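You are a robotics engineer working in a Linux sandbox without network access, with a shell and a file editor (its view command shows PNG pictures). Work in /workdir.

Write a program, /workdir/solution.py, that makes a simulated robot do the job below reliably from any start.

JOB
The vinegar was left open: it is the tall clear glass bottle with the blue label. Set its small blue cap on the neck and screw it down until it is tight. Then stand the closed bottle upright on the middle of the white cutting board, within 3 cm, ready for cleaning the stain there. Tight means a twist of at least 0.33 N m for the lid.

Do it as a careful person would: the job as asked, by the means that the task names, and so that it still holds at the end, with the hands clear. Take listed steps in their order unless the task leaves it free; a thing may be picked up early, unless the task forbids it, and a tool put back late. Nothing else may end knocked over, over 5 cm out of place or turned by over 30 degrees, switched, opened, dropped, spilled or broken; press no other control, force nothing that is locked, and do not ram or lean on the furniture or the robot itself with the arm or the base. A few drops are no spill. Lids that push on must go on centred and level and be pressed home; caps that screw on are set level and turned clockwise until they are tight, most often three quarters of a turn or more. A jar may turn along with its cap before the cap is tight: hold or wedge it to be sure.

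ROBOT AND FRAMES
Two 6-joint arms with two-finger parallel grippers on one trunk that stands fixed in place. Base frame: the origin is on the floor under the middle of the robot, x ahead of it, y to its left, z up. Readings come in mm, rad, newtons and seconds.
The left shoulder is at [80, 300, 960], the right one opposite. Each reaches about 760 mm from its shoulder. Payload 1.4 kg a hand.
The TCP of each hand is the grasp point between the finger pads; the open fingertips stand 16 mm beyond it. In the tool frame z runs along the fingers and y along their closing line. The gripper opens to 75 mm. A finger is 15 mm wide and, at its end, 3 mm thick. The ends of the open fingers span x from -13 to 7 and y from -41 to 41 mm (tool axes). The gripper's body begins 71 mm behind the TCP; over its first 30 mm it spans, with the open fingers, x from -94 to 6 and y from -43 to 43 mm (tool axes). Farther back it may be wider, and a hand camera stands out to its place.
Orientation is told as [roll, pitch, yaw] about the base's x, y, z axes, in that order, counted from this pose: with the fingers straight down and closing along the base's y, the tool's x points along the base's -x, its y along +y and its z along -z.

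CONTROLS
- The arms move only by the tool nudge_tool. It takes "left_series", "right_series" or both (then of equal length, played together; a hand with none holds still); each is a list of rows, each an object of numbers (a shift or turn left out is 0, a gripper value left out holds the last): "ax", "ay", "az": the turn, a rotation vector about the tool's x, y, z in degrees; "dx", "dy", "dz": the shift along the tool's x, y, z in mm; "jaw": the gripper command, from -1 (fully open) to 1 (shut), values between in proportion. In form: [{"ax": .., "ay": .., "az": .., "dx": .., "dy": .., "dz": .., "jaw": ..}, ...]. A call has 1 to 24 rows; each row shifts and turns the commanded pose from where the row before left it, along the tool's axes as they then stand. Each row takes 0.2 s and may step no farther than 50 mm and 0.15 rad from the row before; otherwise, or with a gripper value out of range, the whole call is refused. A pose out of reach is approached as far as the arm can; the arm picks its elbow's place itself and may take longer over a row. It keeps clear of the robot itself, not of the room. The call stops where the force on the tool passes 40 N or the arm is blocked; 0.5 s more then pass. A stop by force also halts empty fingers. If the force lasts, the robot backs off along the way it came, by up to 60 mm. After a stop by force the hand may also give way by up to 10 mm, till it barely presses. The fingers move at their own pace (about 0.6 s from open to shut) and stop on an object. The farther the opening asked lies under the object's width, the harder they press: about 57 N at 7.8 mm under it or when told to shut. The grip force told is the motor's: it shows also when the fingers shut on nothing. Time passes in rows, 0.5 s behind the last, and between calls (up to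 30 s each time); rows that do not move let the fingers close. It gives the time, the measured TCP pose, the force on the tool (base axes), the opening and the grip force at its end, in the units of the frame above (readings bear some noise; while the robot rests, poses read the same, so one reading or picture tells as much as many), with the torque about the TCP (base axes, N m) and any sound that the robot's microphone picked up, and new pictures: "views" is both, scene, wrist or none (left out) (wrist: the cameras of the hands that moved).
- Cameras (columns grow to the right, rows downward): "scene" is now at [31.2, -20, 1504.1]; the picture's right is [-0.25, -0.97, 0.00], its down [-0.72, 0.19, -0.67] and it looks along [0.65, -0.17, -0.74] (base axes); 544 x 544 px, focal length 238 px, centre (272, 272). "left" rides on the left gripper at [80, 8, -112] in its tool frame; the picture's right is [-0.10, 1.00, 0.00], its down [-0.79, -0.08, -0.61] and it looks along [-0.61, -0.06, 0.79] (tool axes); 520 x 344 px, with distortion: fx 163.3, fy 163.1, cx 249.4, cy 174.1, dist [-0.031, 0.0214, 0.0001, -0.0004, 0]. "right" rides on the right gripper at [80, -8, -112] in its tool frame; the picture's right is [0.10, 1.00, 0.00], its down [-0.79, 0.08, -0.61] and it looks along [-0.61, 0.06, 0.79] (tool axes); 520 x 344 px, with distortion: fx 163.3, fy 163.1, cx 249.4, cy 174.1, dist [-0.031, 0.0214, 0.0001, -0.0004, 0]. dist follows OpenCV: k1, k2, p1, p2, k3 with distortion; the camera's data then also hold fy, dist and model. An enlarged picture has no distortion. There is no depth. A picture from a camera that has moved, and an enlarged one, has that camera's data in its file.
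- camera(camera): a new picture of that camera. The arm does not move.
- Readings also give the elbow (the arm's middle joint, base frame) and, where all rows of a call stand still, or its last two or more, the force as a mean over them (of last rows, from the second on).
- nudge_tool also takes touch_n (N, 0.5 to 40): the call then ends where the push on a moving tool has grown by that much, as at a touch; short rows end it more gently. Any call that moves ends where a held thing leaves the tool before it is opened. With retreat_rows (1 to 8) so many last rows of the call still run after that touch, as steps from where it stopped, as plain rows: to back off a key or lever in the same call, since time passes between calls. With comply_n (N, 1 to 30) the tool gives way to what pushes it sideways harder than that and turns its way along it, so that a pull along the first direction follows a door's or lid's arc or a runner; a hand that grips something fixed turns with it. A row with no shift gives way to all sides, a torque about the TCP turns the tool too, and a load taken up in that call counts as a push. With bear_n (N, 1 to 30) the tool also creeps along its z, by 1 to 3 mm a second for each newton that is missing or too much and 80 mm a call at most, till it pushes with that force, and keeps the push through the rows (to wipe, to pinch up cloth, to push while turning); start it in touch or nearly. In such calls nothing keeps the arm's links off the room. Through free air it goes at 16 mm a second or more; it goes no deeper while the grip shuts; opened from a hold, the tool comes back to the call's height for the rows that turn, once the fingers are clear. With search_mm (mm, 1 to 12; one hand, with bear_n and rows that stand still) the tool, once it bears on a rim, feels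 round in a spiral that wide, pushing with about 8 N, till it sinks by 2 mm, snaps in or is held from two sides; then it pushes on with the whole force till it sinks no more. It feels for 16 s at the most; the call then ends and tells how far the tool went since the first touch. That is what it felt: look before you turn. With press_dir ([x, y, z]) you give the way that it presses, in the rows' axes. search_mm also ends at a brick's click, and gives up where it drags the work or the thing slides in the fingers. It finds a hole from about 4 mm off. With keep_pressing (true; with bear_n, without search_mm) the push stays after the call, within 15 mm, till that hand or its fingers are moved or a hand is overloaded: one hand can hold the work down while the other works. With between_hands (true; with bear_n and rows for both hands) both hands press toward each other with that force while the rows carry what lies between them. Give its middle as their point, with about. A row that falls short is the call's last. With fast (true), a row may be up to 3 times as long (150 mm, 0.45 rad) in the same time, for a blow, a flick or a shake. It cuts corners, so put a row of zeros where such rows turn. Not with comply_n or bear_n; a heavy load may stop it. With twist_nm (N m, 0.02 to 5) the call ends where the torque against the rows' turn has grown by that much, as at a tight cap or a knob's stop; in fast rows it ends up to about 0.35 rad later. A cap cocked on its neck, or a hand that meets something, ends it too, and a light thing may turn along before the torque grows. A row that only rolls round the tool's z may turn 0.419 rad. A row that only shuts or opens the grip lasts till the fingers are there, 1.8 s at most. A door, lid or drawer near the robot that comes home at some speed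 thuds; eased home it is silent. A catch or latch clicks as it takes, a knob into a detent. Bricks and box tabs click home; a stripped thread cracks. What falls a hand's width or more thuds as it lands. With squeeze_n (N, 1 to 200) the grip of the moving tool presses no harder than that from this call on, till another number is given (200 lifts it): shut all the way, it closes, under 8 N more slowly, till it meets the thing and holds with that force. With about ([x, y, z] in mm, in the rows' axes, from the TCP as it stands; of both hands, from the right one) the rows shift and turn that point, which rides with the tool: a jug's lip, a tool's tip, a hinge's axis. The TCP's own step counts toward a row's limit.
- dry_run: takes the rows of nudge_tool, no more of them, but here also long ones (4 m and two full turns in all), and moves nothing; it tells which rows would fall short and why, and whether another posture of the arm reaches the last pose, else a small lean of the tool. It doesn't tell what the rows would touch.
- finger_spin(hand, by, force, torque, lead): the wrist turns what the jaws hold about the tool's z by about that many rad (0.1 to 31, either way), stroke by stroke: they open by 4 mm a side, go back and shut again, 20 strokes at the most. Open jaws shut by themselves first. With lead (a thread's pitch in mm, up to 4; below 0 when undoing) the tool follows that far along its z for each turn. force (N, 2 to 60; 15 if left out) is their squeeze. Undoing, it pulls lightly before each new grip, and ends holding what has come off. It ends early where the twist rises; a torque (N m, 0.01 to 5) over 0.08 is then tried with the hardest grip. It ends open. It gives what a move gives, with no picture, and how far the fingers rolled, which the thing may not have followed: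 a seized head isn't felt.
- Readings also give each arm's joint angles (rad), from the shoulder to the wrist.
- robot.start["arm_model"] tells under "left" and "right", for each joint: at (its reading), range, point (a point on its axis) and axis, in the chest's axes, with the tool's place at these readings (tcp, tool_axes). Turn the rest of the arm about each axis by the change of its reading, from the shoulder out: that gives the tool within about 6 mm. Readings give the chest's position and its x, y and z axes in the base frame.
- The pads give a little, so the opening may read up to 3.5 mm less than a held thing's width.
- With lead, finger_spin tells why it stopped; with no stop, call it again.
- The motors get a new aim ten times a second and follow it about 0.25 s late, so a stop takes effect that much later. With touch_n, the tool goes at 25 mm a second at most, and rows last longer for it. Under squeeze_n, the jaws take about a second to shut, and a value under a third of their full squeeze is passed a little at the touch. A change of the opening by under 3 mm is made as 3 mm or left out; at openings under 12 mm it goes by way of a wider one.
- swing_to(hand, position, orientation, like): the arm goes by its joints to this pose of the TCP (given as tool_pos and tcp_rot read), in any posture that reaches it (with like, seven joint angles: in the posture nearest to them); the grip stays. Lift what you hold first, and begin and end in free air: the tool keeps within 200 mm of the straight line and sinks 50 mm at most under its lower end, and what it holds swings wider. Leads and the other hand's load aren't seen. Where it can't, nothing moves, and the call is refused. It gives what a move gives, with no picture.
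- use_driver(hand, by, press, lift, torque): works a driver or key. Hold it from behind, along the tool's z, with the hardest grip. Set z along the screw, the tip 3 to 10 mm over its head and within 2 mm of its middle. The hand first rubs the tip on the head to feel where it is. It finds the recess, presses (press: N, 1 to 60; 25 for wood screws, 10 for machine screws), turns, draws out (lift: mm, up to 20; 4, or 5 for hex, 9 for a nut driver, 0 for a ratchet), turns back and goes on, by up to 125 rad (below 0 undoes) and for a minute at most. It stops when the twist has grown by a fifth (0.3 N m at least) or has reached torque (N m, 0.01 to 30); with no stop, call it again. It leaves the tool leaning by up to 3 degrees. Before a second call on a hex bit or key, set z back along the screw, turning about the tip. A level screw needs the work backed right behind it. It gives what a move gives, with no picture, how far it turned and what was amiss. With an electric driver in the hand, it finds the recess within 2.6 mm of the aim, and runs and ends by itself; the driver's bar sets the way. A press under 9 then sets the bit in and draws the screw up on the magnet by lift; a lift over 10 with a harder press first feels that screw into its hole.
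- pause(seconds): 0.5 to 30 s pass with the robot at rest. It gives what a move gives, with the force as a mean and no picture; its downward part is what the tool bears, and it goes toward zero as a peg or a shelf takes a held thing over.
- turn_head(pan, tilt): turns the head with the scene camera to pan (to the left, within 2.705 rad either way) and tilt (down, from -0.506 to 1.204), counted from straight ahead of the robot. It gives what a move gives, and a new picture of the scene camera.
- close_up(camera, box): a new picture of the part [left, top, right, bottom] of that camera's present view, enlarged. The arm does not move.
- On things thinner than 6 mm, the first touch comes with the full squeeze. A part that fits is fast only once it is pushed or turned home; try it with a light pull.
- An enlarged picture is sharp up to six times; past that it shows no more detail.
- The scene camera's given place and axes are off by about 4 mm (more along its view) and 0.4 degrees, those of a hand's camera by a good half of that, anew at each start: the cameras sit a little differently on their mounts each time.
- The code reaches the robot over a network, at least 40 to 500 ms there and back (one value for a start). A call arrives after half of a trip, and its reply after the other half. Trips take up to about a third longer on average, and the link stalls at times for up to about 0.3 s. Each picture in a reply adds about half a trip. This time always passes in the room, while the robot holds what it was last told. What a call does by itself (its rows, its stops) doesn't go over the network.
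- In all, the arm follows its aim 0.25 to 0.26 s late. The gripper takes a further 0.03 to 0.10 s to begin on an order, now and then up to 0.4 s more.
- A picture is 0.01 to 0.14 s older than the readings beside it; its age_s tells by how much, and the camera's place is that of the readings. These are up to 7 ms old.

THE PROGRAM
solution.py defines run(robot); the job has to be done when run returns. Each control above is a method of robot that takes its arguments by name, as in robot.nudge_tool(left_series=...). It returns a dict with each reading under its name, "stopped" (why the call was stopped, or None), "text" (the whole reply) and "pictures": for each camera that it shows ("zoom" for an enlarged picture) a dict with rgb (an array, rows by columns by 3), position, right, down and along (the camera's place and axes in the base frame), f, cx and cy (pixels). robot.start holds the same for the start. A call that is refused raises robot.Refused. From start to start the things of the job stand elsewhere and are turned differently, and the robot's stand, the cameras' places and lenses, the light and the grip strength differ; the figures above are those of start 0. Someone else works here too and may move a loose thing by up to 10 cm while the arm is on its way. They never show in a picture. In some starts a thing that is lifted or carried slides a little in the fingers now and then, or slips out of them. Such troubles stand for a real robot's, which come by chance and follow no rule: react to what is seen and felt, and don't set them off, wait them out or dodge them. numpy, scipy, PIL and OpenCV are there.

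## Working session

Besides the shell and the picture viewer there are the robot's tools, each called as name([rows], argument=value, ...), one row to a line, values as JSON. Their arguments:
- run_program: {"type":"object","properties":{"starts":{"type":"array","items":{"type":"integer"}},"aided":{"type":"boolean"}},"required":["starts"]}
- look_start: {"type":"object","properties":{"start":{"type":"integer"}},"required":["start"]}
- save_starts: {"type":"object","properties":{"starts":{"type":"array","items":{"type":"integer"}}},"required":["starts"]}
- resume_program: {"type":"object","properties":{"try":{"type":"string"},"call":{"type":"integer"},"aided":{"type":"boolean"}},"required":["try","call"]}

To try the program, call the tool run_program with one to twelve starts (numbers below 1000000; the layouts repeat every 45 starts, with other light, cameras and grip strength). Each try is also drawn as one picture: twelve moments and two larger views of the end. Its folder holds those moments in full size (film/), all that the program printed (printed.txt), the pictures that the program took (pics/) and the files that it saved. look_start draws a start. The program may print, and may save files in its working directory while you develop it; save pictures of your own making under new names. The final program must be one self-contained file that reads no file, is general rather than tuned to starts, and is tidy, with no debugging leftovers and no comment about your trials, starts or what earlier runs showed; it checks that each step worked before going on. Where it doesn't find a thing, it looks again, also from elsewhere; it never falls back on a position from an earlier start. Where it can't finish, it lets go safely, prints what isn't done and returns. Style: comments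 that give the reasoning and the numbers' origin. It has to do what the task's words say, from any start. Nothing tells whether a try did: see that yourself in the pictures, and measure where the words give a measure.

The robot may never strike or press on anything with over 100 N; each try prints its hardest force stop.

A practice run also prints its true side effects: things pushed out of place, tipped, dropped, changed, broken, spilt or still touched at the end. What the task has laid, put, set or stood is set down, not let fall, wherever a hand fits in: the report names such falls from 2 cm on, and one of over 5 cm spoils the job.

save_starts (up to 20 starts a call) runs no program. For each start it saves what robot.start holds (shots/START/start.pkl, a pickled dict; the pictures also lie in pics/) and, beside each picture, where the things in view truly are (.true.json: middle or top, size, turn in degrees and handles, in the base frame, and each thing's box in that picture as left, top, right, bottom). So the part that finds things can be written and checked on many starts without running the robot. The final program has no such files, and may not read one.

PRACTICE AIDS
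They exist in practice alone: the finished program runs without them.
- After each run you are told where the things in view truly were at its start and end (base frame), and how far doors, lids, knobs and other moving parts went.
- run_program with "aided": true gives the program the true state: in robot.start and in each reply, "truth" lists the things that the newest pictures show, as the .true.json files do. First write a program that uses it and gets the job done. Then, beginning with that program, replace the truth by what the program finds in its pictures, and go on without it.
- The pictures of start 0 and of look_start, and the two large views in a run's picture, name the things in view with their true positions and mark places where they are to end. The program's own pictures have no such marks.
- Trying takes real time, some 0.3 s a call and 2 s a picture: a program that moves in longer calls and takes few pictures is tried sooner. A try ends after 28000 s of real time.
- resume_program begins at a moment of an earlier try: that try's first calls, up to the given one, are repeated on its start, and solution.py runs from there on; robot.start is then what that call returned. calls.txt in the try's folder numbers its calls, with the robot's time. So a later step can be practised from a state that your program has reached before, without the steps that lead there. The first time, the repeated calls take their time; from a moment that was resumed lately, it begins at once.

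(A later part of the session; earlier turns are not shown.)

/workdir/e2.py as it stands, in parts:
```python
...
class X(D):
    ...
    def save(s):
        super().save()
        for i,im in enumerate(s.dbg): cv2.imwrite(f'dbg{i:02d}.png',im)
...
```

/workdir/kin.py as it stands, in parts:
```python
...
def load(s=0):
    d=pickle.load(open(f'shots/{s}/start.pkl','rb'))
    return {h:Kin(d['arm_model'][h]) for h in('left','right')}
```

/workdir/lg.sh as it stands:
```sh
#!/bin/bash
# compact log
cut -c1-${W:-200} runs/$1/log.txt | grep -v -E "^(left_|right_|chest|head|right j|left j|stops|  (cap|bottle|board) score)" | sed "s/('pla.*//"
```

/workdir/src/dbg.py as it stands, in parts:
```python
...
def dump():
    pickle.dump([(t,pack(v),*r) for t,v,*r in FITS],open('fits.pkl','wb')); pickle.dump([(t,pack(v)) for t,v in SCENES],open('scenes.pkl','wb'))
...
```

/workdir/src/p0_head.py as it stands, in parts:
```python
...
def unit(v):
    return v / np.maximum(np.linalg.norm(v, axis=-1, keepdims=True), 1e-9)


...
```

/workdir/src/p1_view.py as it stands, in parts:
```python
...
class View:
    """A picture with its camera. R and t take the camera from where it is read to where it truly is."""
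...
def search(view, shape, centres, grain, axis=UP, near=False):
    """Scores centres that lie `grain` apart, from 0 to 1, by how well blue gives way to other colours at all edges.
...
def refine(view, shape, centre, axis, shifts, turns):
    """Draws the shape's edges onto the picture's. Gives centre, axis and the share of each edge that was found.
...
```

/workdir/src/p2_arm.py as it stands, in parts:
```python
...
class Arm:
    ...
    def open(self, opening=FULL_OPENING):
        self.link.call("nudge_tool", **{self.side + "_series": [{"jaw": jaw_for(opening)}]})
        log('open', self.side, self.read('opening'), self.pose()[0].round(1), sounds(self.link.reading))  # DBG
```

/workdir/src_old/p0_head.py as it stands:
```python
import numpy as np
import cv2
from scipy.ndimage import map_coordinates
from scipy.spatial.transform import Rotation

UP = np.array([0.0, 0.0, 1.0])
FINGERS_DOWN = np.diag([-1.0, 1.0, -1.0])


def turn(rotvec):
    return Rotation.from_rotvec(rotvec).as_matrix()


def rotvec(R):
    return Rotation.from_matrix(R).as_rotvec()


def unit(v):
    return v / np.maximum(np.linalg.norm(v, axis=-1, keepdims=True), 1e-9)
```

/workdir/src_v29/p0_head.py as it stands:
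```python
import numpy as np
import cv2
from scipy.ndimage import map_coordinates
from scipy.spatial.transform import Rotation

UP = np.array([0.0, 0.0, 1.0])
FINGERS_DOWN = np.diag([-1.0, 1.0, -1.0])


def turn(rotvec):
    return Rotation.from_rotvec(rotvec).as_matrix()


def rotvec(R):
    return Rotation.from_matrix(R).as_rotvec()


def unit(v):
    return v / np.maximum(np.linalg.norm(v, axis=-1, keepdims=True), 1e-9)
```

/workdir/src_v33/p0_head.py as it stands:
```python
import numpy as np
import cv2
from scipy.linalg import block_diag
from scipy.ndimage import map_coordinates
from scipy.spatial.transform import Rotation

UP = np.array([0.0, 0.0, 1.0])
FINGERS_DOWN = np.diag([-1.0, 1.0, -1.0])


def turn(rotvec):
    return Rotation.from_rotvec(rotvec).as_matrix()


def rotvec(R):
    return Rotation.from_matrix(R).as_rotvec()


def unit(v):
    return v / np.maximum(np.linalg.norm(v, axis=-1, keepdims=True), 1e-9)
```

```bash
cd /workdir && python3 -c "
from PIL import Image
a=[Image.open('runs/035_start46/film/'+n) for n in ('05_234s.png','06_285s.png')]
print(a[0].size)
w,h=a[0].size
m=Image.new('RGB',(2*w,h)); m.paste(a[0],(0,0)); m.paste(a[1],(w,0)); m.save('/tmp/m.png')
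"; ls runs/035_start46/pics | tr '\n' ' ' | cut -c1-1500; grep -n -A22 "^STOP" runs/035_start46/log.txt | head -40 | cut -c1-200
```

```text
(640, 400)
000_left.json 000_left.png 000_right.json 000_right.png 000_scene.json 000_scene.png 001_left.json 001_left.png 005_left.json 005_left.png 007_left.json 007_left.png 008_right.json 008_right.png 012_right.json 012_right.png 015_right.json 015_right.png 016_scene.json 016_scene.png 017_zoom.json 017_zoom.png 018_zoom.json 018_zoom.png 019_scene.json 019_scene.png 022_right.json 022_right.png 023_zoom.json 023_zoom.png 026_right.json 026_right.png 027_zoom.json 027_zoom.png 034_scene.json 034_scene.png 036_left.json 036_left.png 039_left.json 039_left.png 040_zoom.json 040_zoom.png 043_left.json 043_left.png 044_zoom.json 044_zoom.png 051_scene.json 051_scene.png 055_left.json 055_left.png 056_zoom.json 056_zoom.png 058_left.json 058_left.png 059_zoom.json 059_zoom.png 060_zoom.json 060_zoom.png 064_scene.json 064_scene.png 069_left.json 069_left.png 070_zoom.json 070_zoom.png 071_zoom.json 071_zoom.png 072_scene.json 072_scene.png 081_scene.json 081_scene.png 083_left.json 083_left.png 084_zoom.json 084_zoom.png 100_scene.json 100_scene.png 102_left.json 102_left.png 103_zoom.json 103_zoom.png 117_scene.json 117_scene.png 119_left.json 119_left.png 120_zoom.json 120_zoom.png 134_scene.json 134_scene.png 136_left.json 136_left.png 137_zoom.json 137_zoom.png 154_scene.json 154_scene.png 155_left.json 155_left.png 156_zoom.json 156_zoom.png 157_zoom.json 157_zoom.png 168_scene.json 168_scene.png 169_zoom.json 169_zoom.png 170_zoom.json 170_zoom.png 171_scene.json 171_scene.png 17
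234:STOP time_s: 281.7
235-left_tool_pos: [337.4, 390.9, 977.3]
236-left_tcp_rot: [-0.005, -0.522, 0.113]
237-left_ft_force: [0.0, 0.3, -0.2]
238-left_torque: [0.01, 0.01, -0.05]
239-left_opening: 75.0
240-left_gripper_force: 0.0
241-left_joint angles: [-0.356, -0.227, 0.0, 2.073, 0.787, 1.445, -0.211]
242-left_elbow: [22.9, 286.2, 1217.0]
243-right_tool_pos: [550.3, -14.9, 1020.4]
244-right_tcp_rot: [-0.222, -1.34, 0.974]
245-right_ft_force: [-2.2, -0.7, -0.7]
246-right_torque: [0.0, -0.07, -0.02]
247-right_opening: 38.1
248-right_gripper_force: 51.7
249-right_joint angles: [0.452, 0.354, 0.0, 1.822, -0.372, 1.283, -0.119]
250-right_elbow: [161.1, -251.1, 1208.1]
251-chest position: [0.1, -0.1, 960.0]
252-chest axes: [[1.0, 0.0, 0.0], [0.0, 1.0, 0.0], [0.0, 0.0, 1.0]]
253-head pan, tilt: [-0.051, 0.75]
254-stopped (right hand): the held thing left the tool; the commanded pose is now the measured one
255-SETBACK stopped (right hand): the held thing left the tool; the commanded pose is now the measured one
256-   TRUE setback ('con', [527.0, -22.0, 977.0], -98.0, 2) ('lid', [527.0, -18.0, 1088.0], -19.0, 2) ('pla', [588.0, -198.0, 855.0], -101.0, 0)
```

View /tmp/m.png

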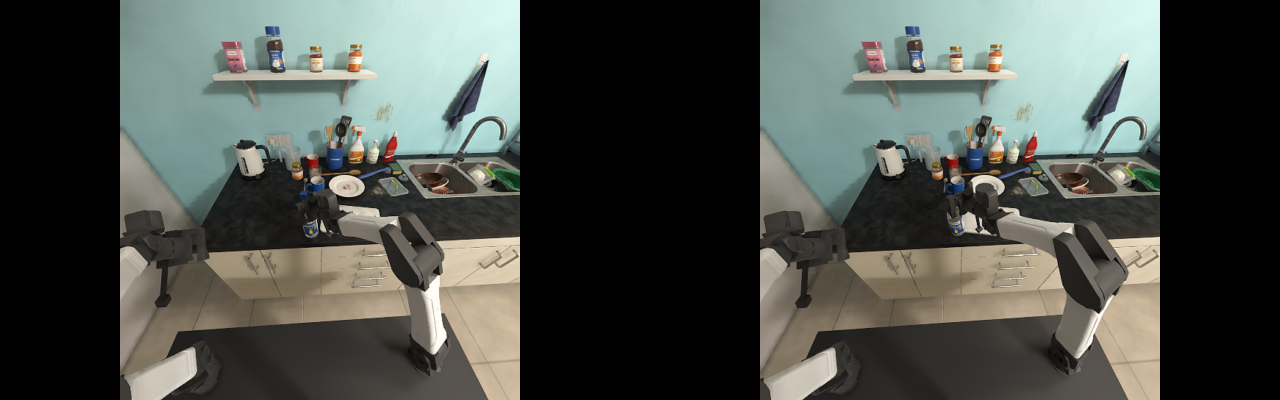

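```bash
cd /workdir && for f in runs/0{29,30,31,32,33,34,35}_*/log.txt; do if grep -q -E "^SETBACK (the bottle slipped|stopped|the bottle does not follow)" $f; then echo "### $f"; grep -E "^[0-9]+ [0-9]+s|^SETBACK|TRUE (setback|set down|took|lifted)|^== CK (fetch|deliver)|^open|^(left|right)_opening|^(left|right)_tool_pos" $f | grep -B6 -A4 -E "^SETBACK (the bottle slipped|stopped|the bottle does not follow)" | sed "s/('pla.*//; s/ a \[[^]]*\]//; s/Tz [-0-9.]* //; s/('lid.*//" | grep -v -E "^left_(tool|opening)" | cut -c1-110 | tail -12; fi; done 2>/dev/null | head -190
```

```text
### runs/030_start12/log.txt
23 28s l [ 662.   59. 1048.] h-22 l93 e [-0.3  1.6  1.1] ld 0.0 Fz -0.8 o 75.0   
24 30s l [ 661.   56. 1048.] h-22 l93 e [-0.9 -0.8  1.1] ld -0.0 Fz 0.7 o 75.0   
25 32s l [ 718.   36. 1048.] h-22 l93 e [-0.1  0.9  1. ] ld -0.0 Fz -0.8 o 75.0   
27 35s l [ 718.   36. 1048.] h-22 l93 e [-0.2 -0.1  0.4] ld -0.0 Fz 0.5 o 27.6   
   TRUE took bottle ('con', [713.0, 36.0, 966.0], -173.0, 0) 
29 36s l [ 716.   36. 1119.] h-22 l100 e [-2.1 -0.  55.9] ld 5.9 Fz -2.7 o 26.2   
SETBACK the bottle slipped from the fingers
   TRUE setback ('con', [713.0, 36.0, 966.0], -173.0, 0) 
open left 74.8 [ 708.5   39.7 1166.3] 
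32 38s l [ 709.   40. 1166.] h-22 l107 e [ 0.  -0.1 -0.3] ld -0.0 Fz 0.3 o 74.8   
open left 74.8 [ 708.5   39.5 1166. ] 
### runs/032_start2002/log.txt
--
222 322s r [601.  81. 948.] h45 l70 e [-0.5  0.2 -6.6] ld 6.6 Fz -9.1 o 63.6   
223 323s r [601.  80. 950.] h45 l70 e [-0.1 -0.6 -5.4] ld 6.9 Fz -9.4 o 63.6   
224 324s r [600.  80. 950.] h45 l70 e [-0.6 -1.1 -4.6] ld 7.2 Fz -10.1 o 63.6   
225 325s r [601.  81. 976.] h45 l70 e [ 0.1 -0.   1.1] ld 7.4 Fz -11.1 o 63.6   
   TRUE lifted ('con', [592.0, 75.0, 997.0], 153.0, 1) 
227 326s r [ 618.   52. 1006.] h42 l76 e [ 7.3  3.  31.6] ld 7.4 Fz -5.8 o 65.2   
SETBACK the bottle slipped from the fingers
   TRUE setback ('con', [602.0, 43.0, 967.0], 152.0, 0) 
open right 74.6 [ 623.4   54.2 1062. ] 
230 329s r [ 624.   55. 1064.] h41 l85 e [0.8 0.5 2. ] ld 0.1 Fz 0.7 o 74.6   
open left 75.0 [318.3 398.8 981.9] 
### runs/032_start38/log.txt
   TRUE took bottle ('con', [678.0, 65.0, 966.0], -65.0, 0) 
28 51s l [ 667.   64. 1054.] h-21 l93 e [ 0.9  0.5 -8.8] ld 6.0 Fz -12.2 o 25.8   
29 52s l [ 667.   64. 1054.] h-21 l92 e [ 0.5  0.5 -8.3] ld 6.3 Fz -10.5 o 25.8   
30 53s l [ 666.   63. 1057.] h-21 l92 e [ 0.1 -0.8 -5.9] ld 6.7 Fz -9.0 o 25.8   
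31 54s l [ 667.   65. 1058.] h-21 l93 e [ 0.5  1.2 -4.2] ld 6.9 Fz -8.5 o 25.8   
32 56s l [ 665.   63. 1112.] h-21 l99 e [-1.2 -0.2 42.1] ld 7.1 Fz -4.9 o 27.1   
SETBACK the bottle slipped from the fingers
   TRUE setback ('con', [676.0, 64.0, 966.0], -64.0, 0) 
open left 75.0 [ 656.5   65.8 1176.4] 
35 59s l [ 657.   67. 1175.] h-21 l109 e [ 0.2  0.8 -0.9] ld 0.0 Fz 0.3 o 75.0   
open left 75.0 [ 656.7   66.6 1175.6] 
### runs/033_start505/log.txt
27 37s l [ 660.  157. 1047.] h-14 l93 e [0.1 0.1 0.2] ld 0.1 Fz -0.4 o 27.0   
28 38s l [ 661.  158. 1052.] h-14 l93 e [  0.8   0.2 -10.1] ld 6.1 Fz -13.0 o 27.0   
29 39s l [ 659.  157. 1054.] h-14 l92 e [-0.7 -0.2 -7.6] ld 6.5 Fz -11.0 o 27.0   
30 39s l [ 660.  157. 1058.] h-14 l92 e [-0.3  0.1 -3.9] ld 6.9 Fz -10.1 o 27.0   
31 40s l [ 659.  157. 1067.] h-14 l93 e [-0.4 -0.3 -1.6] ld 7.1 Fz -11.7 o 27.0   
32 41s l [ 637.  139. 1140.] h-16 l105 e [-6.3  2.7 71.7] ld 7.1 Fz -1.5 o 18.3   
SETBACK the bottle slipped from the fingers
open left 75.0 [ 634.   139.1 1162.2] 
34 43s l [ 634.  139. 1163.] h-16 l108 e [-0.2  0.1  0.9] ld 0.1 Fz -1.1 o 75.0   
open left 75.0 [ 633.8  139.9 1162.6] 
36 46s l [ 567.  160. 1172.] h-16 l109 e [0.7 0.6 1.1] ld 0.1 Fz 1.2 o 75.0   
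### runs/035_start46/log.txt
169 236s r [547.  41. 965.] h45 l71 e [1.2 0.3 1.6] ld 1.0 Fz -3.8 o 60.6   
170 237s r [546.  41. 964.] h45 l70 e [ 1.  -0.1  1.1] ld 0.5 Fz -2.2 o 60.6   
--
   TRUE lifted ('con', [515.0, 2.0, 996.0], -87.0, 1) 
201 281s r [531. -17. 989.] h41 l74 e [ 6.3  1.  15. ] ld 6.9 Fz -5.8 o 65.3   
right_tool_pos: [550.3, -14.9, 1020.4]
right_opening: 38.1
SETBACK stopped (right hand): the held thing left the tool; the commanded pose is now the measured one
   TRUE setback ('con', [527.0, -22.0, 977.0], -98.0, 2) 
open right 75.0 [ 533.4   -9.1 1036.3] 
205 284s r [ 532.   -7. 1036.] h42 l81 e [-1.7  2.5 -0.1] ld 0.2 Fz 0.5 o 75.0   
   TRUE set down ('con', [517.0, -11.0, 974.0], -98.0, 8) 
```

```bash
cd /workdir && grep -l -i -E "slipped|left the tool|does not follow" runs/0[23]*/log.txt | tr '\n' ' '; echo; for f in $(grep -l -i -E "slipped|left the tool|does not follow" runs/0{2[0-9],3[0-4]}_*/log.txt); do case $f in *030_start12*|*2002*|*032_start38*|*start505*) continue;; esac; echo "### $f"; grep -E "^[0-9]+ [0-9]+s|SETBACK|TRUE (setback|set down|took|lifted)|^open|^right_opening|^right_tool_pos" $f | grep -i -m1 -B4 -A3 -E "slipped|left the tool|does not follow" | sed "s/('pla.*//; s/ a \[[^]]*\]//; s/Tz [-0-9.]* //; s/('lid.*//" | cut -c1-100; done 2>/dev/null | head -150
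```

```text
runs/029_start5/log.txt runs/030_start12/log.txt runs/030_start14/log.txt runs/030_start8/log.txt runs/031_start20/log.txt runs/032_start2002/log.txt runs/032_start37/log.txt runs/032_start38/log.txt runs/033_start202/log.txt runs/033_start303/log.txt runs/033_start505/log.txt runs/035_start46/log.txt 
### runs/029_start5/log.txt
   TRUE lifted ('con', [667.0, 70.0, 981.0], -4.0, 1) 
59 72s l [ 635.   77. 1142.] h-21 l105 e [-6.9  2.7 73. ] ld 7.2 Fz -1.3 o 17.6  
right_tool_pos: [269.1, -505.8, 979.2]
right_opening: 74.9
SETBACK the left hand was stopped: stopped (left hand): the held thing left the tool; the commanded 
   TRUE setback ('con', [647.0, 82.0, 966.0], -3.0, 0) 
62 73s l [ 627.   81. 1196.] h-21 l116 e [-6.4  2.5 35. ] ld 4.9 Fz -2.4 o 0.0  
63 74s l [ 629.   80. 1185.] h-21 l113 e [-3.8  1.  23.6] ld 3.3 Fz -0.1 o 0.0  
### runs/030_start14/log.txt
209 330s r [579.  20. 952.] h41 l70 e [-0.5 -1.3 -2.1] ld 7.1 Fz -10.0 o 64.7   
210 331s r [581.  23. 990.] h41 l72 e [ 1.7  1.8 15.9] ld 7.2 Fz -8.3 o 66.3   
right_tool_pos: [589.1, 28.1, 1063.9]
right_opening: 29.0
SETBACK the right hand was stopped: stopped (right hand): the held thing left the tool; the commande
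   TRUE setback ('con', [577.0, 18.0, 967.0], -35.0, 0) 
open right 74.9 [ 593.8   29.3 1062.5] 
214 335s r [ 594.   29. 1063.] h41 l83 e [-0.  -0.   0.1] ld 0.0 Fz 0.0 o 74.9   
### runs/030_start8/log.txt
226 282s r [602.  82. 944.] h45 l69 e [  0.9  -1.3 -10.1] ld 6.0 Fz -9.2 o 64.7   
227 283s r [600.  81. 945.] h45 l69 e [-1.4 -1.7 -9.1] ld 6.5 Fz -11.8 o 64.7   
right_tool_pos: [600.0, 90.5, 1062.5]
right_opening: 27.8
SETBACK the right hand was stopped: stopped (right hand): the held thing left the tool; the commande
   TRUE setback ('con', [586.0, 70.0, 967.0], -36.0, 0) 
open right 75.1 [ 616.2   93.2 1053.5] 
231 287s r [ 617.   94. 1054.] h45 l85 e [0.3 0.4 0.6] ld 0.1 Fz 0.3 o 75.1   
### runs/031_start20/log.txt
189 225s r [596.  74. 943.] h45 l68 e [-1.4 -1.9 -9.5] ld 6.4 Fz -8.9 o 65.0   
190 226s r [597.  76. 948.] h45 l69 e [-1.2  0.  -5. ] ld 6.9 Fz -11.3 o 65.0   
right_tool_pos: [608.9, 84.0, 1084.4]
right_opening: 29.1
SETBACK the right hand was stopped: stopped (right hand): the held thing left the tool; the commande
   TRUE setback ('con', [597.0, 73.0, 967.0], -65.0, 0) 
open right 74.9 [ 609.    82.  1081.4] 
194 229s r [ 609.   82. 1081.] h44 l85 e [-0.2  0.3 -0. ] ld 0.0 Fz 0.4 o 74.9   
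### runs/032_start37/log.txt
194 269s r [580.  28. 971.] h42 l69 e [-0.7 -0.3 -3. ] ld 6.9 Fz -11.0 o 65.5   
   TRUE lifted ('con', [567.0, 23.0, 995.0], -48.0, 2) 
right_tool_pos: [596.5, -3.3, 1047.7]
right_opening: 29.4
SETBACK the right hand was stopped: stopped (right hand): the held thing left the tool; the commande
   TRUE setback ('con', [570.0, -3.0, 968.0], -55.0, 3) 
open right 74.8 [ 599.6    4.8 1061. ] 
199 274s r [ 599.    5. 1061.] h39 l83 e [-0.2  0.5 -0. ] ld 0.1 Fz 0.1 o 74.8   
### runs/033_start202/log.txt
175 227s r [589.  76. 946.] h46 l69 e [-0.3 -1.7 -6.8] ld 6.8 Fz -8.9 o 64.1   
176 228s r [593.  82. 977.] h45 l74 e [ 4.2  3.5 24.5] ld 7.2 Fz -9.4 o 65.2   
right_tool_pos: [587.5, 98.7, 1044.5]
right_opening: 36.7
SETBACK the right hand was stopped: stopped (right hand): the held thing left the tool; the commande
open right 74.5 [ 600.4   89.8 1026.8] 
179 230s r [ 600.   90. 1027.] h45 l82 e [-0.2  0.2 -0. ] ld 0.0 Fz -0.1 o 74.5   
open left 74.9 [320.6 401.4 979.1] 
### runs/033_start303/log.txt
26 44s l [ 670.   43. 1047.] h-23 l93 e [0.3 0.3 0.2] ld 0.1 Fz -0.4 o 28.1   
27 46s l [ 673.   42. 1072.] h-23 l95 e [ 2.1 -0.8 10.5] ld 6.0 Fz -6.9 o 27.4   
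right_tool_pos: [258.9, -487.5, 970.5]
right_opening: 74.9
SETBACK the left hand was stopped: stopped (left hand): the held thing left the tool; the commanded 
open left 74.9 [ 666.7   45.8 1144.2] 
30 49s l [ 667.   46. 1144.] h-22 l105 e [0. 0. 0.] ld 0.1 Fz 0.9 o 74.9   
open left 74.9 [ 666.7   45.8 1144.2] 
```

```bash
cd /workdir && W=170 ./lg.sh 035_start83 | grep -v -E "^cal|twist" | sed "s/ a \[[^]]*\]//; s/Tz [-0-9.]* //" | head -90
```

```text
2 2s l [360. 300. 969.] h0 l15 e [ 0.3  0.4 -0.6] ld 0.0 Fz 1.6 o 75.0   
3 6s l [ 399.  240. 1021.] h-20 l70 e [-1.5 -0.1  0.6] ld 0.0 Fz 1.0 o 75.0   
5 10s l [319. 401. 977.] h10 l35 e [-0.8  0.8 -2.7] ld 0.0 Fz -2.8 o 75.0   
8 12s r [ 358. -300.  970.] h0 l15 e [-1.6 -0.2 -0.5] ld 0.0 Fz -1.3 o 75.0   
9 16s r [ 399. -239. 1021.] h20 l70 e [-1.4  1.   1. ] ld 0.0 Fz 1.0 o 75.0   
11 20s r [ 270. -498.  977.] h-9 l35 e [-0.5  1.9 -3. ] ld 0.0 Fz -2.1 o 75.0   
  ring_shape score 0.49
  cap_shape score 0.73
SURVEY edge 512.0 board [ 645.81 -216.54] ring [ 681.    56.5 1066. ] capped False cap [622.5 220.  858.8]
   TRUE survey ('con', [678.0, 65.0, 966.0], -65.0, 0) ('lid', [620.0, 230.0, 859.0], -90.0, 0)
== CK fetch [ 592.   84. 1066.] call 16
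17 28s l [ 556.  106. 1045.] h-22 l93 e [ 0.2  0.3 -1.9] ld 0.0 Fz 1.0 o 75.0   
  fit 0 ring [ 711.8    55.55 1088.56] [30.8  -0.95 22.56] [0. 0.] 0.49 [0.79 0.8  0.64 1.  ]
SETBACK the hand's camera does not show the bottle
   TRUE setback ('con', [678.0, 65.0, 966.0], -65.0, 0) ('lid', [620.0, 230.0, 859.0], -90.0, 0) 
== CK setback call 20
open left 75.0 [ 556.2  107.5 1045.2] 
22 33s l [ 491.  134. 1052.] h-21 l93 e [-0.4  1.3 -0.9] ld 0.0 Fz -0.8 o 75.0   
23 35s l [ 425.  159. 1055.] h-21 l93 e [-1.   0.3  1.4] ld 0.0 Fz 0.4 o 75.0   
24 39s l [321. 401. 978.] h10 l35 e [ 0.9  1.3 -2.3] ld 0.0 Fz -3.1 o 75.0   
open right 75.0 [ 269.6 -500.7  977.8] 
26 42s r [ 270. -500.  980.] h-10 l35 e [-0.3 -0.   0.4] ld 0.0 Fz -0.7 o 75.0   
  ring_shape score 0.48
  cap_shape score 0.71
SURVEY edge 512.0 board [ 645.81 -216.54] ring [ 681.    56.5 1066. ] capped False cap [622.5 220.  858.8]
   TRUE survey ('con', [678.0, 65.0, 966.0], -65.0, 0) ('lid', [620.0, 230.0, 859.0], -90.0, 0)
== CK fetch [ 592.   84. 1066.] call 30
31 50s l [ 555.  106. 1044.] h-22 l93 e [-0.1  0.7 -2.8] ld 0.0 Fz 0.0 o 75.0   
  fit 1 ring [ 671.89   69.12 1067.17] [-9.11 12.62  1.17] [0. 0.] 0.48 [1.  1.  1.  0.6]
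SETBACK the hand's camera does not show the bottle
   TRUE setback ('con', [678.0, 65.0, 966.0], -65.0, 0) ('lid', [620.0, 230.0, 859.0], -90.0, 0) 
== CK setback call 34
open left 75.0 [ 555.7  106.6 1044.4] 
36 54s l [ 490.  133. 1051.] h-21 l93 e [-0.9  1.3 -1.3] ld 0.0 Fz -0.7 o 75.0   
37 56s l [ 424.  158. 1053.] h-21 l93 e [-1.3  0.1  0.7] ld 0.0 Fz 1.1 o 75.0   
38 60s l [320. 400. 977.] h10 l35 e [-0.3  0.2 -2.9] ld 0.0 Fz -1.9 o 75.0   
open right 75.0 [ 270.  -499.9  981. ] 
40 63s r [ 270. -500.  980.] h-10 l35 e [ 0.4 -0.  -0.3] ld 0.0 Fz -2.2 o 75.0   
  ring_shape score 0.48
  cap_shape score 0.72
SURVEY edge 512.0 board [ 645.81 -216.54] ring [ 681.    56.5 1066. ] capped False cap [622.5 220.  858.8]
   TRUE survey ('con', [678.0, 65.0, 966.0], -65.0, 0) ('lid', [620.0, 230.0, 859.0], -90.0, 0)
== CK fetch [ 592.   84. 1066.] call 44
45 71s l [ 554.  106. 1044.] h-21 l93 e [-0.9  0.7 -3.2] ld 0.0 Fz 0.5 o 75.0   
  fit 2 ring [ 670.77   69.72 1066.47] [-10.23  13.22   0.47] [0. 0.] 0.48 [1. 1. 1. 1.]
SETBACK the hand's camera does not show the bottle
   TRUE setback ('con', [678.0, 65.0, 966.0], -65.0, 0) ('lid', [620.0, 230.0, 859.0], -90.0, 0) 
== CK setback call 48
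open left 75.0 [ 554.7  105.9 1044.8] 
50 76s l [ 489.  132. 1052.] h-21 l93 e [-0.8  0.6 -0.8] ld 0.0 Fz -0.5 o 75.0   
51 77s l [ 424.  158. 1054.] h-22 l93 e [-0.5  0.6  0.9] ld 0.0 Fz 0.2 o 75.0   
52 82s l [320. 400. 979.] h10 l35 e [ 0.1  0.2 -1.2] ld 0.0 Fz -1.8 o 75.0   
open right 75.0 [ 270.7 -500.2  980. ] 
54 84s r [ 270. -499.  981.] h-11 l35 e [-0.1  1.4  0.9] ld 0.0 Fz 2.4 o 75.0   
  ring_shape score 0.48
  cap_shape score 0.71
SURVEY edge 512.0 board [ 645.81 -216.54] ring [ 681.    56.5 1066. ] capped False cap [622.5 220.  858.8]
   TRUE survey ('con', [678.0, 65.0, 966.0], -65.0, 0) ('lid', [620.0, 230.0, 859.0], -90.0, 0)
== CK fetch [ 592.   84. 1066.] call 58
59 93s l [ 555.  106. 1046.] h-21 l93 e [-0.1  0.6 -1. ] ld 0.0 Fz 2.9 o 75.0   
  fit 3 ring [ 672.48   69.35 1067.27] [-8.52 12.85  1.27] [0. 0.] 0.51 [1. 1. 1. 1.]
62 95s l [ 605.   87. 1047.] h-21 l93 e [-1.2  1.2  0.2] ld 0.0 Fz 0.3 o 75.0   
63 97s l [ 605.   86. 1047.] h-21 l93 e [-1.   0.2 -0. ] ld -0.0 Fz 0.5 o 75.0   
  fit 4 ring [ 682.13   59.18 1065.58] [ 1.13  2.68 -0.42] [0. 0.] 0.62 [1. 1. 1. 1.]
66 99s l [ 626.   78. 1048.] h-21 l93 e [-1.2  0.5  0.5] ld -0.0 Fz -0.3 o 75.0   
67 102s l [ 682.   55. 1048.] h-22 l93 e [-1.  -0.7  1.1] ld -0.0 Fz -0.5 o 75.0   
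grip left 27.0 59.0 [ 681.7   54.7 1048. ] 
69 105s l [ 682.   56. 1049.] h-21 l93 e [0.5 0.9 0.8] ld -0.0 Fz 0.3 o 27.0   
   TRUE took bottle ('con', [678.0, 65.0, 967.0], -65.0, 0) ('lid', [620.0, 230.0, 859.0], -90.0, 0) 
71 106s l [ 683.   55. 1056.] h-21 l93 e [ 0.8 -0.5 -7.9] ld 5.9 Fz -11.9 o 26.0   
72 107s l [ 682.   56. 1057.] h-22 l92 e [-0.2  0.4 -7.2] ld 6.3 Fz -11.4 o 26.0   
73 108s l [ 682.   55. 1057.] h-21 l92 e [-0.2 -0.3 -6.4] ld 6.6 Fz -10.2 o 26.0   
74 109s l [ 682.   57. 1058.] h-21 l92 e [ 0.3  1.7 -6.1] ld 6.9 Fz -10.1 o 26.0   
75 110s l [ 682.   55. 1062.] h-22 l93 e [-0.6 -0.9 -1.6] ld 7.1 Fz -10.8 o 26.0   
76 111s l [ 683.   57. 1068.] h-21 l93 e [ 0.5  1.1 -3. ] ld 7.2 Fz -11.2 o 26.0   
   TRUE lifted ('con', [679.0, 65.0, 978.0], -65.0, 1) ('lid', [620.0, 230.0, 859.0], -90.0, 0) 
78 112s l [ 652.   64. 1070.] h-22 l93 e [-1.  -0.4 -0.8] ld 7.3 Fz -6.0 o 26.0   
79 114s l [ 622.   74. 1069.] h-22 l93 e [-1.1  0.3 -2.3] ld 7.4 Fz -6.5 o 26.0   
80 114s l [ 593.   84. 1071.] h-22 l93 e [-0.6  0.8 -0. ] ld 7.5 Fz -7.4 o 26.0   
   TRUE carried ('con', [590.0, 95.0, 982.0], -65.0, 1) ('lid', [620.0, 230.0, 859.0], -90.0, 0) 
82 116s l [ 594.   83. 1058.] h-22 l93 e [ 0.8  0.1 -4.2] ld 7.5 Fz -4.1 o 26.0   
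83 117s l [ 594.   83. 1054.] h-22 l94 e [0.9 0.1 0.3] ld 7.5 Fz -3.6 o 26.0   
84 118s l [ 594.   84. 1054.] h-22 l95 e [1.1 0.9 9. ] ld 7.5 Fz -4.4 o 26.0   
   TRUE lowered ('con', [592.0, 94.0, 967.0], -65.0, 2) ('lid', [620.0, 230.0, 859.0], -90.0, 0) 
86 119s l [ 595.   84. 1054.] h-22 l94 e [0.3 0.4 2.6] ld 5.6 Fz -11.1 o 25.8   
87 120s l [ 595.   83. 1052.] h-22 l94 e [ 0.3 -0.6  0.4] ld 3.7 Fz -2.3 o 25.8   
88 121s l [ 595.   85. 1052.] h-22 l93 e [0.4 0.8 0.1] ld 1.9 Fz -3.6 o 25.8   
89 122s l [ 594.   82. 1050.] h-22 l93 e [-0.7 -1.7 -1.4] ld -0.0 Fz -0.3 o 25.8   
90 124s l [ 594.   83. 1050.] h-22 l93 e [ 0.4  0.8 -0.1] ld -0.0 Fz -0.2 o 25.8   
   TRUE set down ('con', [591.0, 95.0, 967.0], -65.0, 1) ('lid', [620.0, 230.0, 859.0], -90.0, 0) 
```

```bash
cd /workdir && cat src/p1_view.py; cat fits.py dv.py
```

```text
# ---------------------------------------------------------------------------------------------------------------------
# Pictures, and the outlines of cap and ring in them

class View:
    """A picture with its camera. R and t take the camera from where it is read to where it truly is."""

    def __init__(self, picture, R=np.eye(3), t=np.zeros(3)):
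        self.rgb = np.asarray(picture["rgb"], np.float32)
        self.size = np.array(self.rgb.shape[1::-1])
        self.eye = R @ np.array(picture["position"], float) + t
        axes = np.array([picture["right"], picture["down"], picture["along"]], float)
        self.axes = Rotation.from_matrix(axes).as_matrix() @ R.T
        self.f = np.array([picture["f"], picture.get("fy") or picture["f"]], float)
        self.centre = np.array([picture["cx"], picture["cy"]], float)
        # Only the radial distortion counts: the tangential one stays under half a pixel.
        dist = picture.get("dist")
        self.k = None if dist is None else np.array(dist, float)[[0, 1, 4]]

    def stretch(self, r2):
        return 1 + r2 * (self.k[0] + r2 * (self.k[1] + r2 * self.k[2]))

    def project(self, points):
        X = (np.asarray(points) - self.eye) @ self.axes.T
        d = X[..., :2] / np.maximum(X[..., 2:], 1.0)
        if self.k is not None:
            d = d * self.stretch((d * d).sum(-1, keepdims=True))
        return d * self.f + self.centre

    def rays(self, pixels):
        d = (np.asarray(pixels) - self.centre) / self.f
        if self.k is not None:
            r = np.linspace(0.001, 2.2, 200)  # in focal lengths, out past the picture's corners
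            gain = self.stretch(r * r)
            d = d / np.interp(np.linalg.norm(d, axis=-1, keepdims=True), r * gain, gain)
        return unit(np.concatenate([d, np.ones_like(d[..., :1])], -1) @ self.axes)

    def px_per_mm(self, point):
        return self.f[0] / max((point - self.eye) @ self.axes[2], 1.0)

    def raised(self, points, rise):
        """The places that show at the same pixels as the points, but lie so much higher."""
        return points + (self.eye - points) * rise / (self.eye[2] - points[..., 2:])


def blur(image, sigma=0.8):
    """The default is just enough to even out the cameras' grain."""
    return cv2.GaussianBlur(image, (0, 0), sigma)


def sample(image, pixels):
    return map_coordinates(image, [pixels[..., 1] - 0.5, pixels[..., 0] - 0.5], order=1)


def blueness(rgb):
    """1 for the cap's blue, in light or shade; 0 for grey, white and the turquoise wall, which are as green as blue."""
    return np.clip((rgb[..., 2] - rgb[..., 1]) / (rgb[..., 2] + 25) / 0.35, 0, 1)


def slopes(image, sigma, faint):
    """Which way the image rises at each pixel; slopes well over `faint` count as 1, however strong they are."""
    gy, gx = np.gradient(blur(image, sigma))
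    norm = np.hypot(gx, gy) + faint
    return gx / norm, gy / norm


def rise_across(slope, points, normals):
    return sample(slope[0], points) * normals[..., 0] + sample(slope[1], points) * normals[..., 1]


# A shape gives the edges of a round thing that show to an eye so high over its middle. An edge is a list of
# (radius, angle from the side that faces the eye, height over the middle). All run the same way round the outline,
# which tells outside from inside. Arcs end 25 degrees before the flanks, where the corners are rounded.

def arc(r, h, start, end, n=14):
    return [(r, a, h) for a in np.radians(np.linspace(start, end, n + 1))]


def flank(r, side, h0, h1, n=10):
    return [(r, side * np.pi / 2, h) for h in np.linspace(h0, h1, n + 1)]


def cap_top(height):
    return arc(CAP_TOP_R, CAP_HALF, 115, 245) if height > CAP_HALF else arc(CAP_TOP_R, CAP_HALF, 65, -65)


def screwed_cap_shape(height):
    """Without the lower rim, which may merge with the ring."""
    return [flank(CAP_R, 1, -6, 6), cap_top(height), flank(CAP_R, -1, 6, -6)]


def closed_top_shape(height):
    """From afar, a screwed cap and the ring under it are one blue patch."""
    return [arc(RING_R, -HOME - RING_HALF, -65, 65), flank(CAP_R, 1, -12, 6), cap_top(height), flank(CAP_R, -1, 6, -12)]


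def cap_shape(height):
    return [arc(CAP_R, -CAP_HALF, -65, 65)] + screwed_cap_shape(height)


def seated_cap_shape(height):
    """The fingers hide the flanks of a held cap, all but the lip at their foot."""
    return [arc(CAP_R, -CAP_HALF, -65, 65), flank(CAP_LIP_R, 1, -8.3, -6.9, 6),
            cap_top(height), flank(CAP_LIP_R, -1, -6.9, -8.3, 6)]


def held_cap_shape(height):
    """In the air and seen from below, the far half of the rim is the outline."""
    edges = seated_cap_shape(height)
    return edges if height > -CAP_HALF else [arc(CAP_R, -CAP_HALF, -115, -245)] + edges[1:]


def ring_shape(height):
    """Only the ring's near side; the face that shows ends at the glass."""
    low, high = (RING_R, MOUTH_R) if height > 0 else (NECK_R, RING_R)
    return [arc(low, -RING_HALF, -65, 65), flank(RING_R, 1, -0.7 * RING_HALF, 0.7 * RING_HALF),
            arc(high, RING_HALF, 65, -65), flank(RING_R, -1, 0.7 * RING_HALF, -0.7 * RING_HALF)]


def trace(view, edges, centres, axis=UP):
    """For each edge, its points in the picture and their outward normals, with the thing at each of the centres."""
    centres = np.atleast_2d(centres)
    to_eye = view.eye - centres
    front = unit(to_eye - (to_eye @ axis)[:, None] * axis)[:, None]
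    side = np.cross(axis, front)
    traced = []
    for edge in edges:
        r, a, h = np.array(edge).T[..., None]
        u = view.project(centres[:, None] + r * np.cos(a) * front + r * np.sin(a) * side + h * axis)
        d = unit(u[:, 1:] - u[:, :-1])
        traced.append(((u[:, 1:] + u[:, :-1]) / 2, np.stack([-d[..., 1], d[..., 0]], -1)))
    return traced


def search(view, shape, centres, grain, axis=UP, near=False):
    """Scores centres that lie `grain` apart, from 0 to 1, by how well blue gives way to other colours at all edges.

    From near by, a cap in the hand's shadow is more dark than blue, so darkness counts too, and one lost edge is
    forgiven.
    """
    middle = centres.mean(0)
    sigma = max(0.8, 0.6 * grain * view.px_per_mm(middle))  # so wide that no edge falls between two centres
    rgb = blur(view.rgb)
    cues = [(blueness(rgb) + np.clip((rgb[..., 2] - rgb[..., 1]) / 80, 0, 1)) / 2]
    if near and shape is not ring_shape:
        cues.append(1 - np.sqrt(np.minimum(rgb.mean(2), 100) / 100))
    cues = [slopes(cue, sigma, 0.06 / sigma) for cue in cues]
    edges = [edge[::2] for edge in shape((view.eye - middle) @ axis)]
    score = np.ones(len(centres))
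    for points, normals in trace(view, edges, centres, axis):
        fall = np.max([-rise_across(cue, points, normals) for cue in cues], 0).mean(1)
        score *= (np.maximum(fall, 0.15 * near) + 0.05) ** (1 / len(edges))
    return score


def frustum(view, near, spread, grain):
    """Centres within `spread` of `near`. Depth shows only in a thing's size, so its steps are longer: each moves
    an edge 20 mm from the centre by one grain."""
    ray = near - view.eye
    a = unit(np.cross(view.axes[1], ray))
    b = unit(np.cross(ray, a))
    across = np.arange(-spread, spread + 0.01, grain)
    step = grain / 20
    count = np.ceil(spread / np.linalg.norm(ray) / step)
    A, B, D = [g.reshape(-1, 1) for g in np.meshgrid(across, across, np.arange(-count, count + 0.5) * step)]
    return view.eye + (ray + A * a + B * b) * (1 + D)


def refine(view, shape, centre, axis, shifts, turns):
    """Draws the shape's edges onto the picture's. Gives centre, axis and the share of each edge that was found.

    The rows of `shifts` and `turns` are the ways in which the thing may lie off, each as long as is likely.
    """
    scale = view.px_per_mm(centre)
    rgb = blur(view.rgb, max(0.8, 0.15 * scale))
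    edges = shape((view.eye - centre) @ axis)
    ways = block_diag(shifts, turns)
    x, each_way = np.zeros(len(ways)), np.eye(len(ways))

    def placed(x):
        return centre + (x @ ways)[:3], turn((x @ ways)[3:]) @ axis

    def outline(x):
        return [np.concatenate(part, 1)[0] for part in zip(*trace(view, edges, *placed(x)))]

    # The reach (mm) starts at the search's grain and narrows till the edges of glass and fingers lie outside it.
    for reach in (1.6, 1.0, 0.6, 0.5):
        u, n = outline(x)
        offsets = np.arange(-reach * scale - 1.5, reach * scale + 1.6, 0.25)
        line = u[:, None] + n[:, None] * offsets[:, None]
        colour = np.stack([sample(rgb[..., i], line) for i in range(3)], -1)
        inner, drop, offsets = colour[:, :-4], colour[:, :-4] - colour[:, 4:], offsets[2:-2]
        # An edge is where blue ends, or where any colour follows on blue or on near black.
        on_thing = (blueness(inner) > 0.3) | (inner.mean(-1) < 50) & (drop.sum(-1) < 0)
        strength = np.maximum(drop[..., 2] - drop[..., 1], 0) + 0.25 * np.linalg.norm(drop, axis=-1) * on_thing
        strength *= np.exp(-0.5 * (offsets / (reach * scale + 1)) ** 2)
        best = strength.argmax(1)
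        seen = (best > 0) & (best < len(offsets) - 1) & (strength.max(1) > 1.5)
        found = u + n * offsets[best][:, None]
        # Least squares in which stray points count less and less; 0.05 is an edge's scatter in mm, squared.
        for _ in range(4):
            u = outline(x)[0]
            miss = ((found - u) * n).sum(1) / scale
            J = np.stack([((outline(x + d)[0] - u) * n).sum(1) / scale / 0.001 for d in 0.001 * each_way], 1)
            weight = seen / (1 + (miss / (0.25 * reach + 0.3 / scale)) ** 2) ** 2
            x = x + np.linalg.solve((J.T * weight) @ J + 0.05 * each_way, (J.T * weight) @ miss - 0.05 * x)
    good = seen & (np.abs(miss) < 0.3 + 0.5 / scale)
    shares = [part.mean() for part in np.split(good, np.cumsum([len(edge) - 1 for edge in edges])[:-1])]
    LAST[:] = view, u, found, good, miss, [len(e) - 1 for e in edges]  # DBG
    return *placed(x), np.array(shares)


def fit(view, shape, centres, grain, axes, shifts, turns):
    """The centre and axis of a thing seen from near by. `axes` begins with the likeliest."""
    fits = []
    for axis in axes:
        score = search(view, shape, centres, grain, axis, near=True)
        fits.append((*refine(view, shape, centres[score.argmax()], axis, shifts, turns), score.max()))
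        if len(fits) == 1 or fits[-1][2].mean() > max(f[2].mean() for f in fits[:-1]): kept = list(LAST)  # DBG
        # A wrong axis can match most of an outline, but only the right one matches nearly all of it.
        if fits[-1][2].mean() >= 0.92:
            break
    centre, axis, shares, score = max(fits, key=lambda f: f[2].mean())
    FITS.append(('%s %.2f' % (shape.__name__[:-6], score), *kept, shape.__name__, centres, grain, axes, shifts, turns, centre, axis, shares, score))  # DBG
    log('  fit', len(FITS) - 1, shape.__name__[:-6], centre, centre - centres.mean(0), np.degrees(axis[:2]), '%.2f' % score, shares)  # DBG
    # One edge may be hidden, but not two.
    if score < 0.5 or shares.mean() < 0.7 or np.sort(shares)[1] < 0.5:
        raise Setback(f"the hand's camera does not show the {'bottle' if shape is ring_shape else 'cap'}")
    return centre, axis


from dv import *
def loadfits(run):
    out=[]
    for t,vd,*r in pickle.load(open(f'runs/{run}/fits.pkl','rb')):
        v=View.__new__(View); v.__dict__=dict(vd,rgb=vd['rgb'].astype(np.float32)); out.append((t,v,*r))
    return out
if __name__=='__main__':
    F=loadfits(sys.argv[1]); sel=range(len(F)) if len(sys.argv)<3 else eval(sys.argv[2])
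    sheet([tile(F[i][1:],f'{i} '+F[i][0]) for i in sel if i<len(F)],cols=5)
import pickle, json, sys, time
exec(open('src/p0_head.py').read()); exec(open('src/p1_view.py').read())
np.set_printoptions(precision=2,suppress=True,linewidth=170)
def tile(d,txt='',S=300):
    view,u,found,good=d[:4]; c=(u.min(0)+u.max(0))/2; w=max(np.ptp(u[:,0]),np.ptp(u[:,1]),8)*0.75; k=S/2/w
    M=np.array([[k,0,S/2-k*(c[0]-0.5)-0.5],[0,k,S*0.4-k*(c[1]-0.5)-0.5]])
    im=cv2.warpAffine(view.rgb[:,:,::-1].astype(np.uint8),M,(S,int(S*0.8)),flags=cv2.INTER_CUBIC)
    for p,f,g in zip(u,found,good):
        cv2.circle(im,tuple(np.round((f-c)*k+[S/2-.5,S*.4-.5]).astype(int)),1,(0,255,255) if g else (0,0,255),-1)
        x,y=np.round((p-c)*k+[S/2-.5,S*.4-.5]).astype(int); cv2.circle(im,(x,y),0,(0,255,0),-1)
    cv2.putText(im,txt,(2,12),0,0.42,(0,0,0),3); cv2.putText(im,txt,(2,12),0,0.42,(255,255,255),1); return im
def sheet(ims,out='/tmp/m.png',cols=5):
    ims=list(ims)
    while len(ims)%cols: ims.append(ims[0]*0)
    cv2.imwrite(out,np.vstack([np.hstack(ims[i:i+cols]) for i in range(0,len(ims),cols)]))
def loadpic(path):
    c=json.load(open(path.replace('.png','.json'))); c['rgb']=cv2.imread(path)[:,:,::-1].copy(); return c
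```

```bash
cd /workdir && python3 fits.py 035_start83 "range(10)" && ls runs/035_start83/pics | grep -v json | sed -n 12,16p
```

```text
018_zoom.png
019_scene.png
021_left.png
022_zoom.png
023_scene.png
```

View /tmp/m.png

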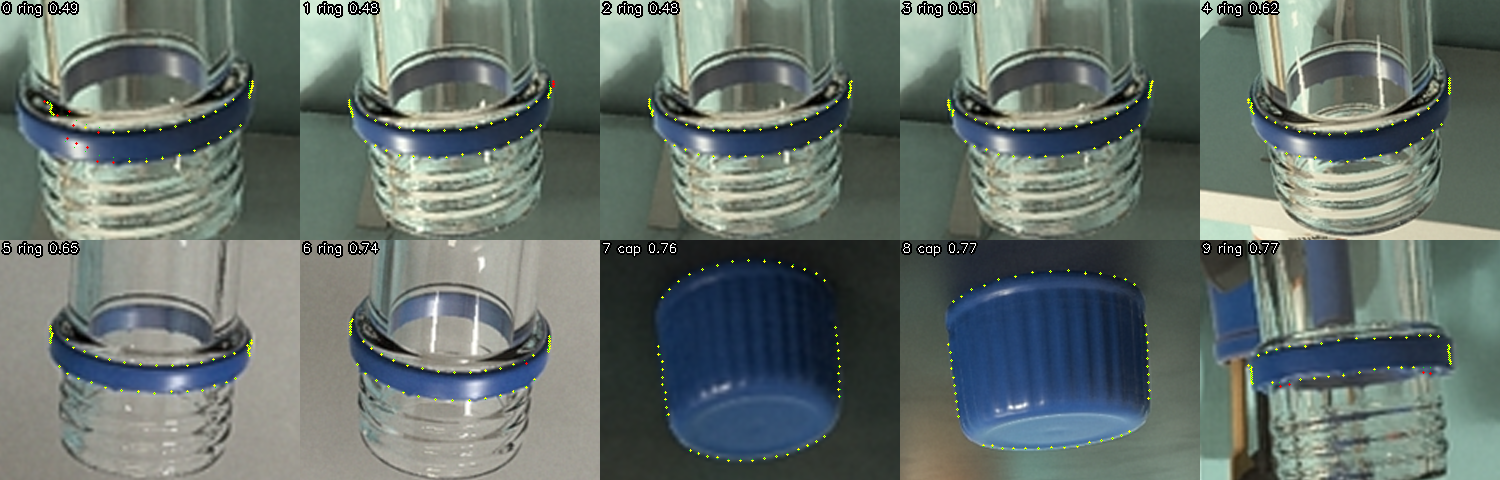

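```bash
cd /workdir && python3 - <<'E'
import pickle,glob,collections
c=collections.Counter()
for f in sorted(glob.glob('runs/0[23]*/fits.pkl')):
    F=pickle.load(open(f,'rb'))
    if F: c[(f[5:8],len(F[0]))]+=len(F)
print(c)
F=pickle.load(open('runs/032_start38/fits.pkl','rb')); e=F[0]
print(e[0],e[1].keys(),[getattr(x,'shape',x) for x in e[2:]])
F=pickle.load(open('runs/035_start83/fits.pkl','rb')); e=F[0]
print(e[0],e[1].keys(),[getattr(x,'shape',x) for x in e[2:]])
E
du -sh runs; df -h . | tail -1; cat /tmp/ed.py
```

```text
Counter({('031', 17): 238, ('033', 17): 234, ('032', 17): 233, ('030', 10): 172, ('035', 17): 155, ('029', 12): 114, ('028', 12): 54, ('027', 12): 2})
19 ring 0.53 dict_keys(['rgb', 'size', 'eye', 'axes', 'f', 'centre', 'k']) [(48, 2), (48, 2), (48,), (48,), [14, 10, 14, 10], 'ring_edges', (5445, 3), 2.0, [array([0., 0., 1.])], (3, 3), (2, 3), (3,), (3,), (4,), ()]
ring 0.49 dict_keys(['rgb', 'size', 'eye', 'axes', 'f', 'centre', 'k']) [(48, 2), (48, 2), (48,), (48,), [14, 10, 14, 10], 'ring_shape', (5445, 3), 2.0, [array([0., 0., 1.])], (3, 3), (2, 3), (3,), (3,), (4,), ()]
3.5G	runs
/dev/vda        252G  5.1G   77G   7% /
import re
def sub(f,a,b,n=1):
    s=open(f).read(); assert s.count(a)>=1,(f,a); assert n==0 or s.count(a)==n,(f,a,s.count(a)); open(f,'w').write(s.replace(a,b))
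def between(f,a,b,new):
    s=open(f).read(); i=s.index(a); j=s.index(b,i) if b else len(s); open(f,'w').write(s[:i]+new+s[j:])
V,A,S,J='src/p1_view.py','src/p2_arm.py','src/p3_scene.py','src/p4_job.py'
```

```bash
cd /workdir && cat > fq.py <<'E'
from dv import *
import glob,collections
LAST=[];FITS=[]
def log(*a): pass
import builtins
NAMES={'ring_edges':'ring_shape'}
def load(runs):
    for f in sorted(sum([glob.glob(f'runs/{r}*/fits.pkl') for r in runs],[])):
        for i,(t,vd,u,found,good,miss,lens,name,centres,grain,axes,shifts,turns,centre,axis,shares,score) in enumerate(pickle.load(open(f,'rb'))):
            v=View.__new__(View); v.__dict__=dict(vd,rgb=vd['rgb'].astype(np.float32))
            yield f[5:-9],i,v,name,centres,grain,axes,shifts,turns,centre,axis,shares,score
if __name__=='__main__':
    print(collections.Counter((e[3],e[5]) for e in load(['031','032','033','035'])))
E
python3 fq.py
```

```text
Counter({('screwed_cap_edges', 0.8): 184, ('ring_edges', 0.8): 182, ('cap_edges', 0.8): 76, ('ring_edges', 2.0): 70, ('screwed_cap_shape', 0.8): 42, ('screwed_cap_edges', 2.0): 41, ('cap_edges', 2.0): 40, ('held_cap_edges', 0.8): 38, ('seated_cap_edges', 0.8): 38, ('ring_shape', 0.8): 38, ('ring_edges', 1.5): 36, ('ring_shape', 2.0): 17, ('cap_shape', 0.8): 16, ('screwed_cap_shape', 2.0): 10, ('cap_shape', 2.0): 8, ('ring_shape', 1.5): 8, ('held_cap_shape', 0.8): 8, ('seated_cap_shape', 0.8): 8})
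```

```bash
cd /workdir && cat > fq2.py <<'E'
from fq import *
rng=np.random.default_rng(0)
out=[]
for run,i,v,name,centres,grain,axes,shifts,turns,centre,axis,shares,score in load(['031','032','033','035']):
    shape=globals()[name.replace('_edges','_shape')]
    if (run,i)==('035_start83',0): centre=np.array([672.,69.4,1067])
    sc=search(v,shape,centres,grain,axis,near=True)
    d=np.linalg.norm(centres-centre,axis=1)
    ray=unit(centre-v.eye); dep=(centres-centre)@ray; lat=np.sqrt(np.maximum(d*d-dep*dep,0)); D=np.linalg.norm(centre-v.eye)
    for kind,m in (('pos',d>=0),('lat',lat>6),('dep',np.abs(dep)>0.12*D)):
        if not m.any(): continue
        k=np.flatnonzero(m)[sc[m].argmax()]
        c,a,sh=refine(v,shape,centres[k],axis,shifts,turns)
        fine=search(v,shape,c[None],0.8,a,near=True)[0]
        out.append((run,i,shape.__name__,grain,kind,sc[k],fine,sh.mean(),np.sort(sh)[1],np.linalg.norm(c-centre)))
pickle.dump(out,open('/tmp/fq.pkl','wb'))
E
time python3 fq2.py && python3 - <<'E'
import pickle,numpy as np,collections
np.set_printoptions(precision=2,suppress=True,linewidth=170)
o=pickle.load(open('/tmp/fq.pkl','rb'))
g=collections.defaultdict(list)
for r in o: g[(r[2],r[3]>1,'good' if r[9]<3 else 'BAD')].append(r[5:9])
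for k in sorted(g):
    a=np.array(g[k]); q=[0,2,10,50] if k[2]=='good' else [50,90,98,100]
    print(k,len(a),'coarse',np.percentile(a[:,0],q),'fine',np.percentile(a[:,1],q),'share',np.percentile(a[:,2],q))
print([r for r in o if r[4]=='pos' and r[9]>1.5])
E
```

```text
Traceback (most recent call last):
  File "/workdir/fq2.py", line 13, in <module>
    c,a,sh=refine(v,shape,centres[k],axis,shifts,turns)
           ~~~~~~^^^^^^^^^^^^^^^^^^^^^^^^^^^^^^^^^^^^^^
  File "<string>", line 208, in refine
NameError: name 'LAST' is not defined

real	0m0.491s
user	0m0.629s
sys	0m0.050s
```

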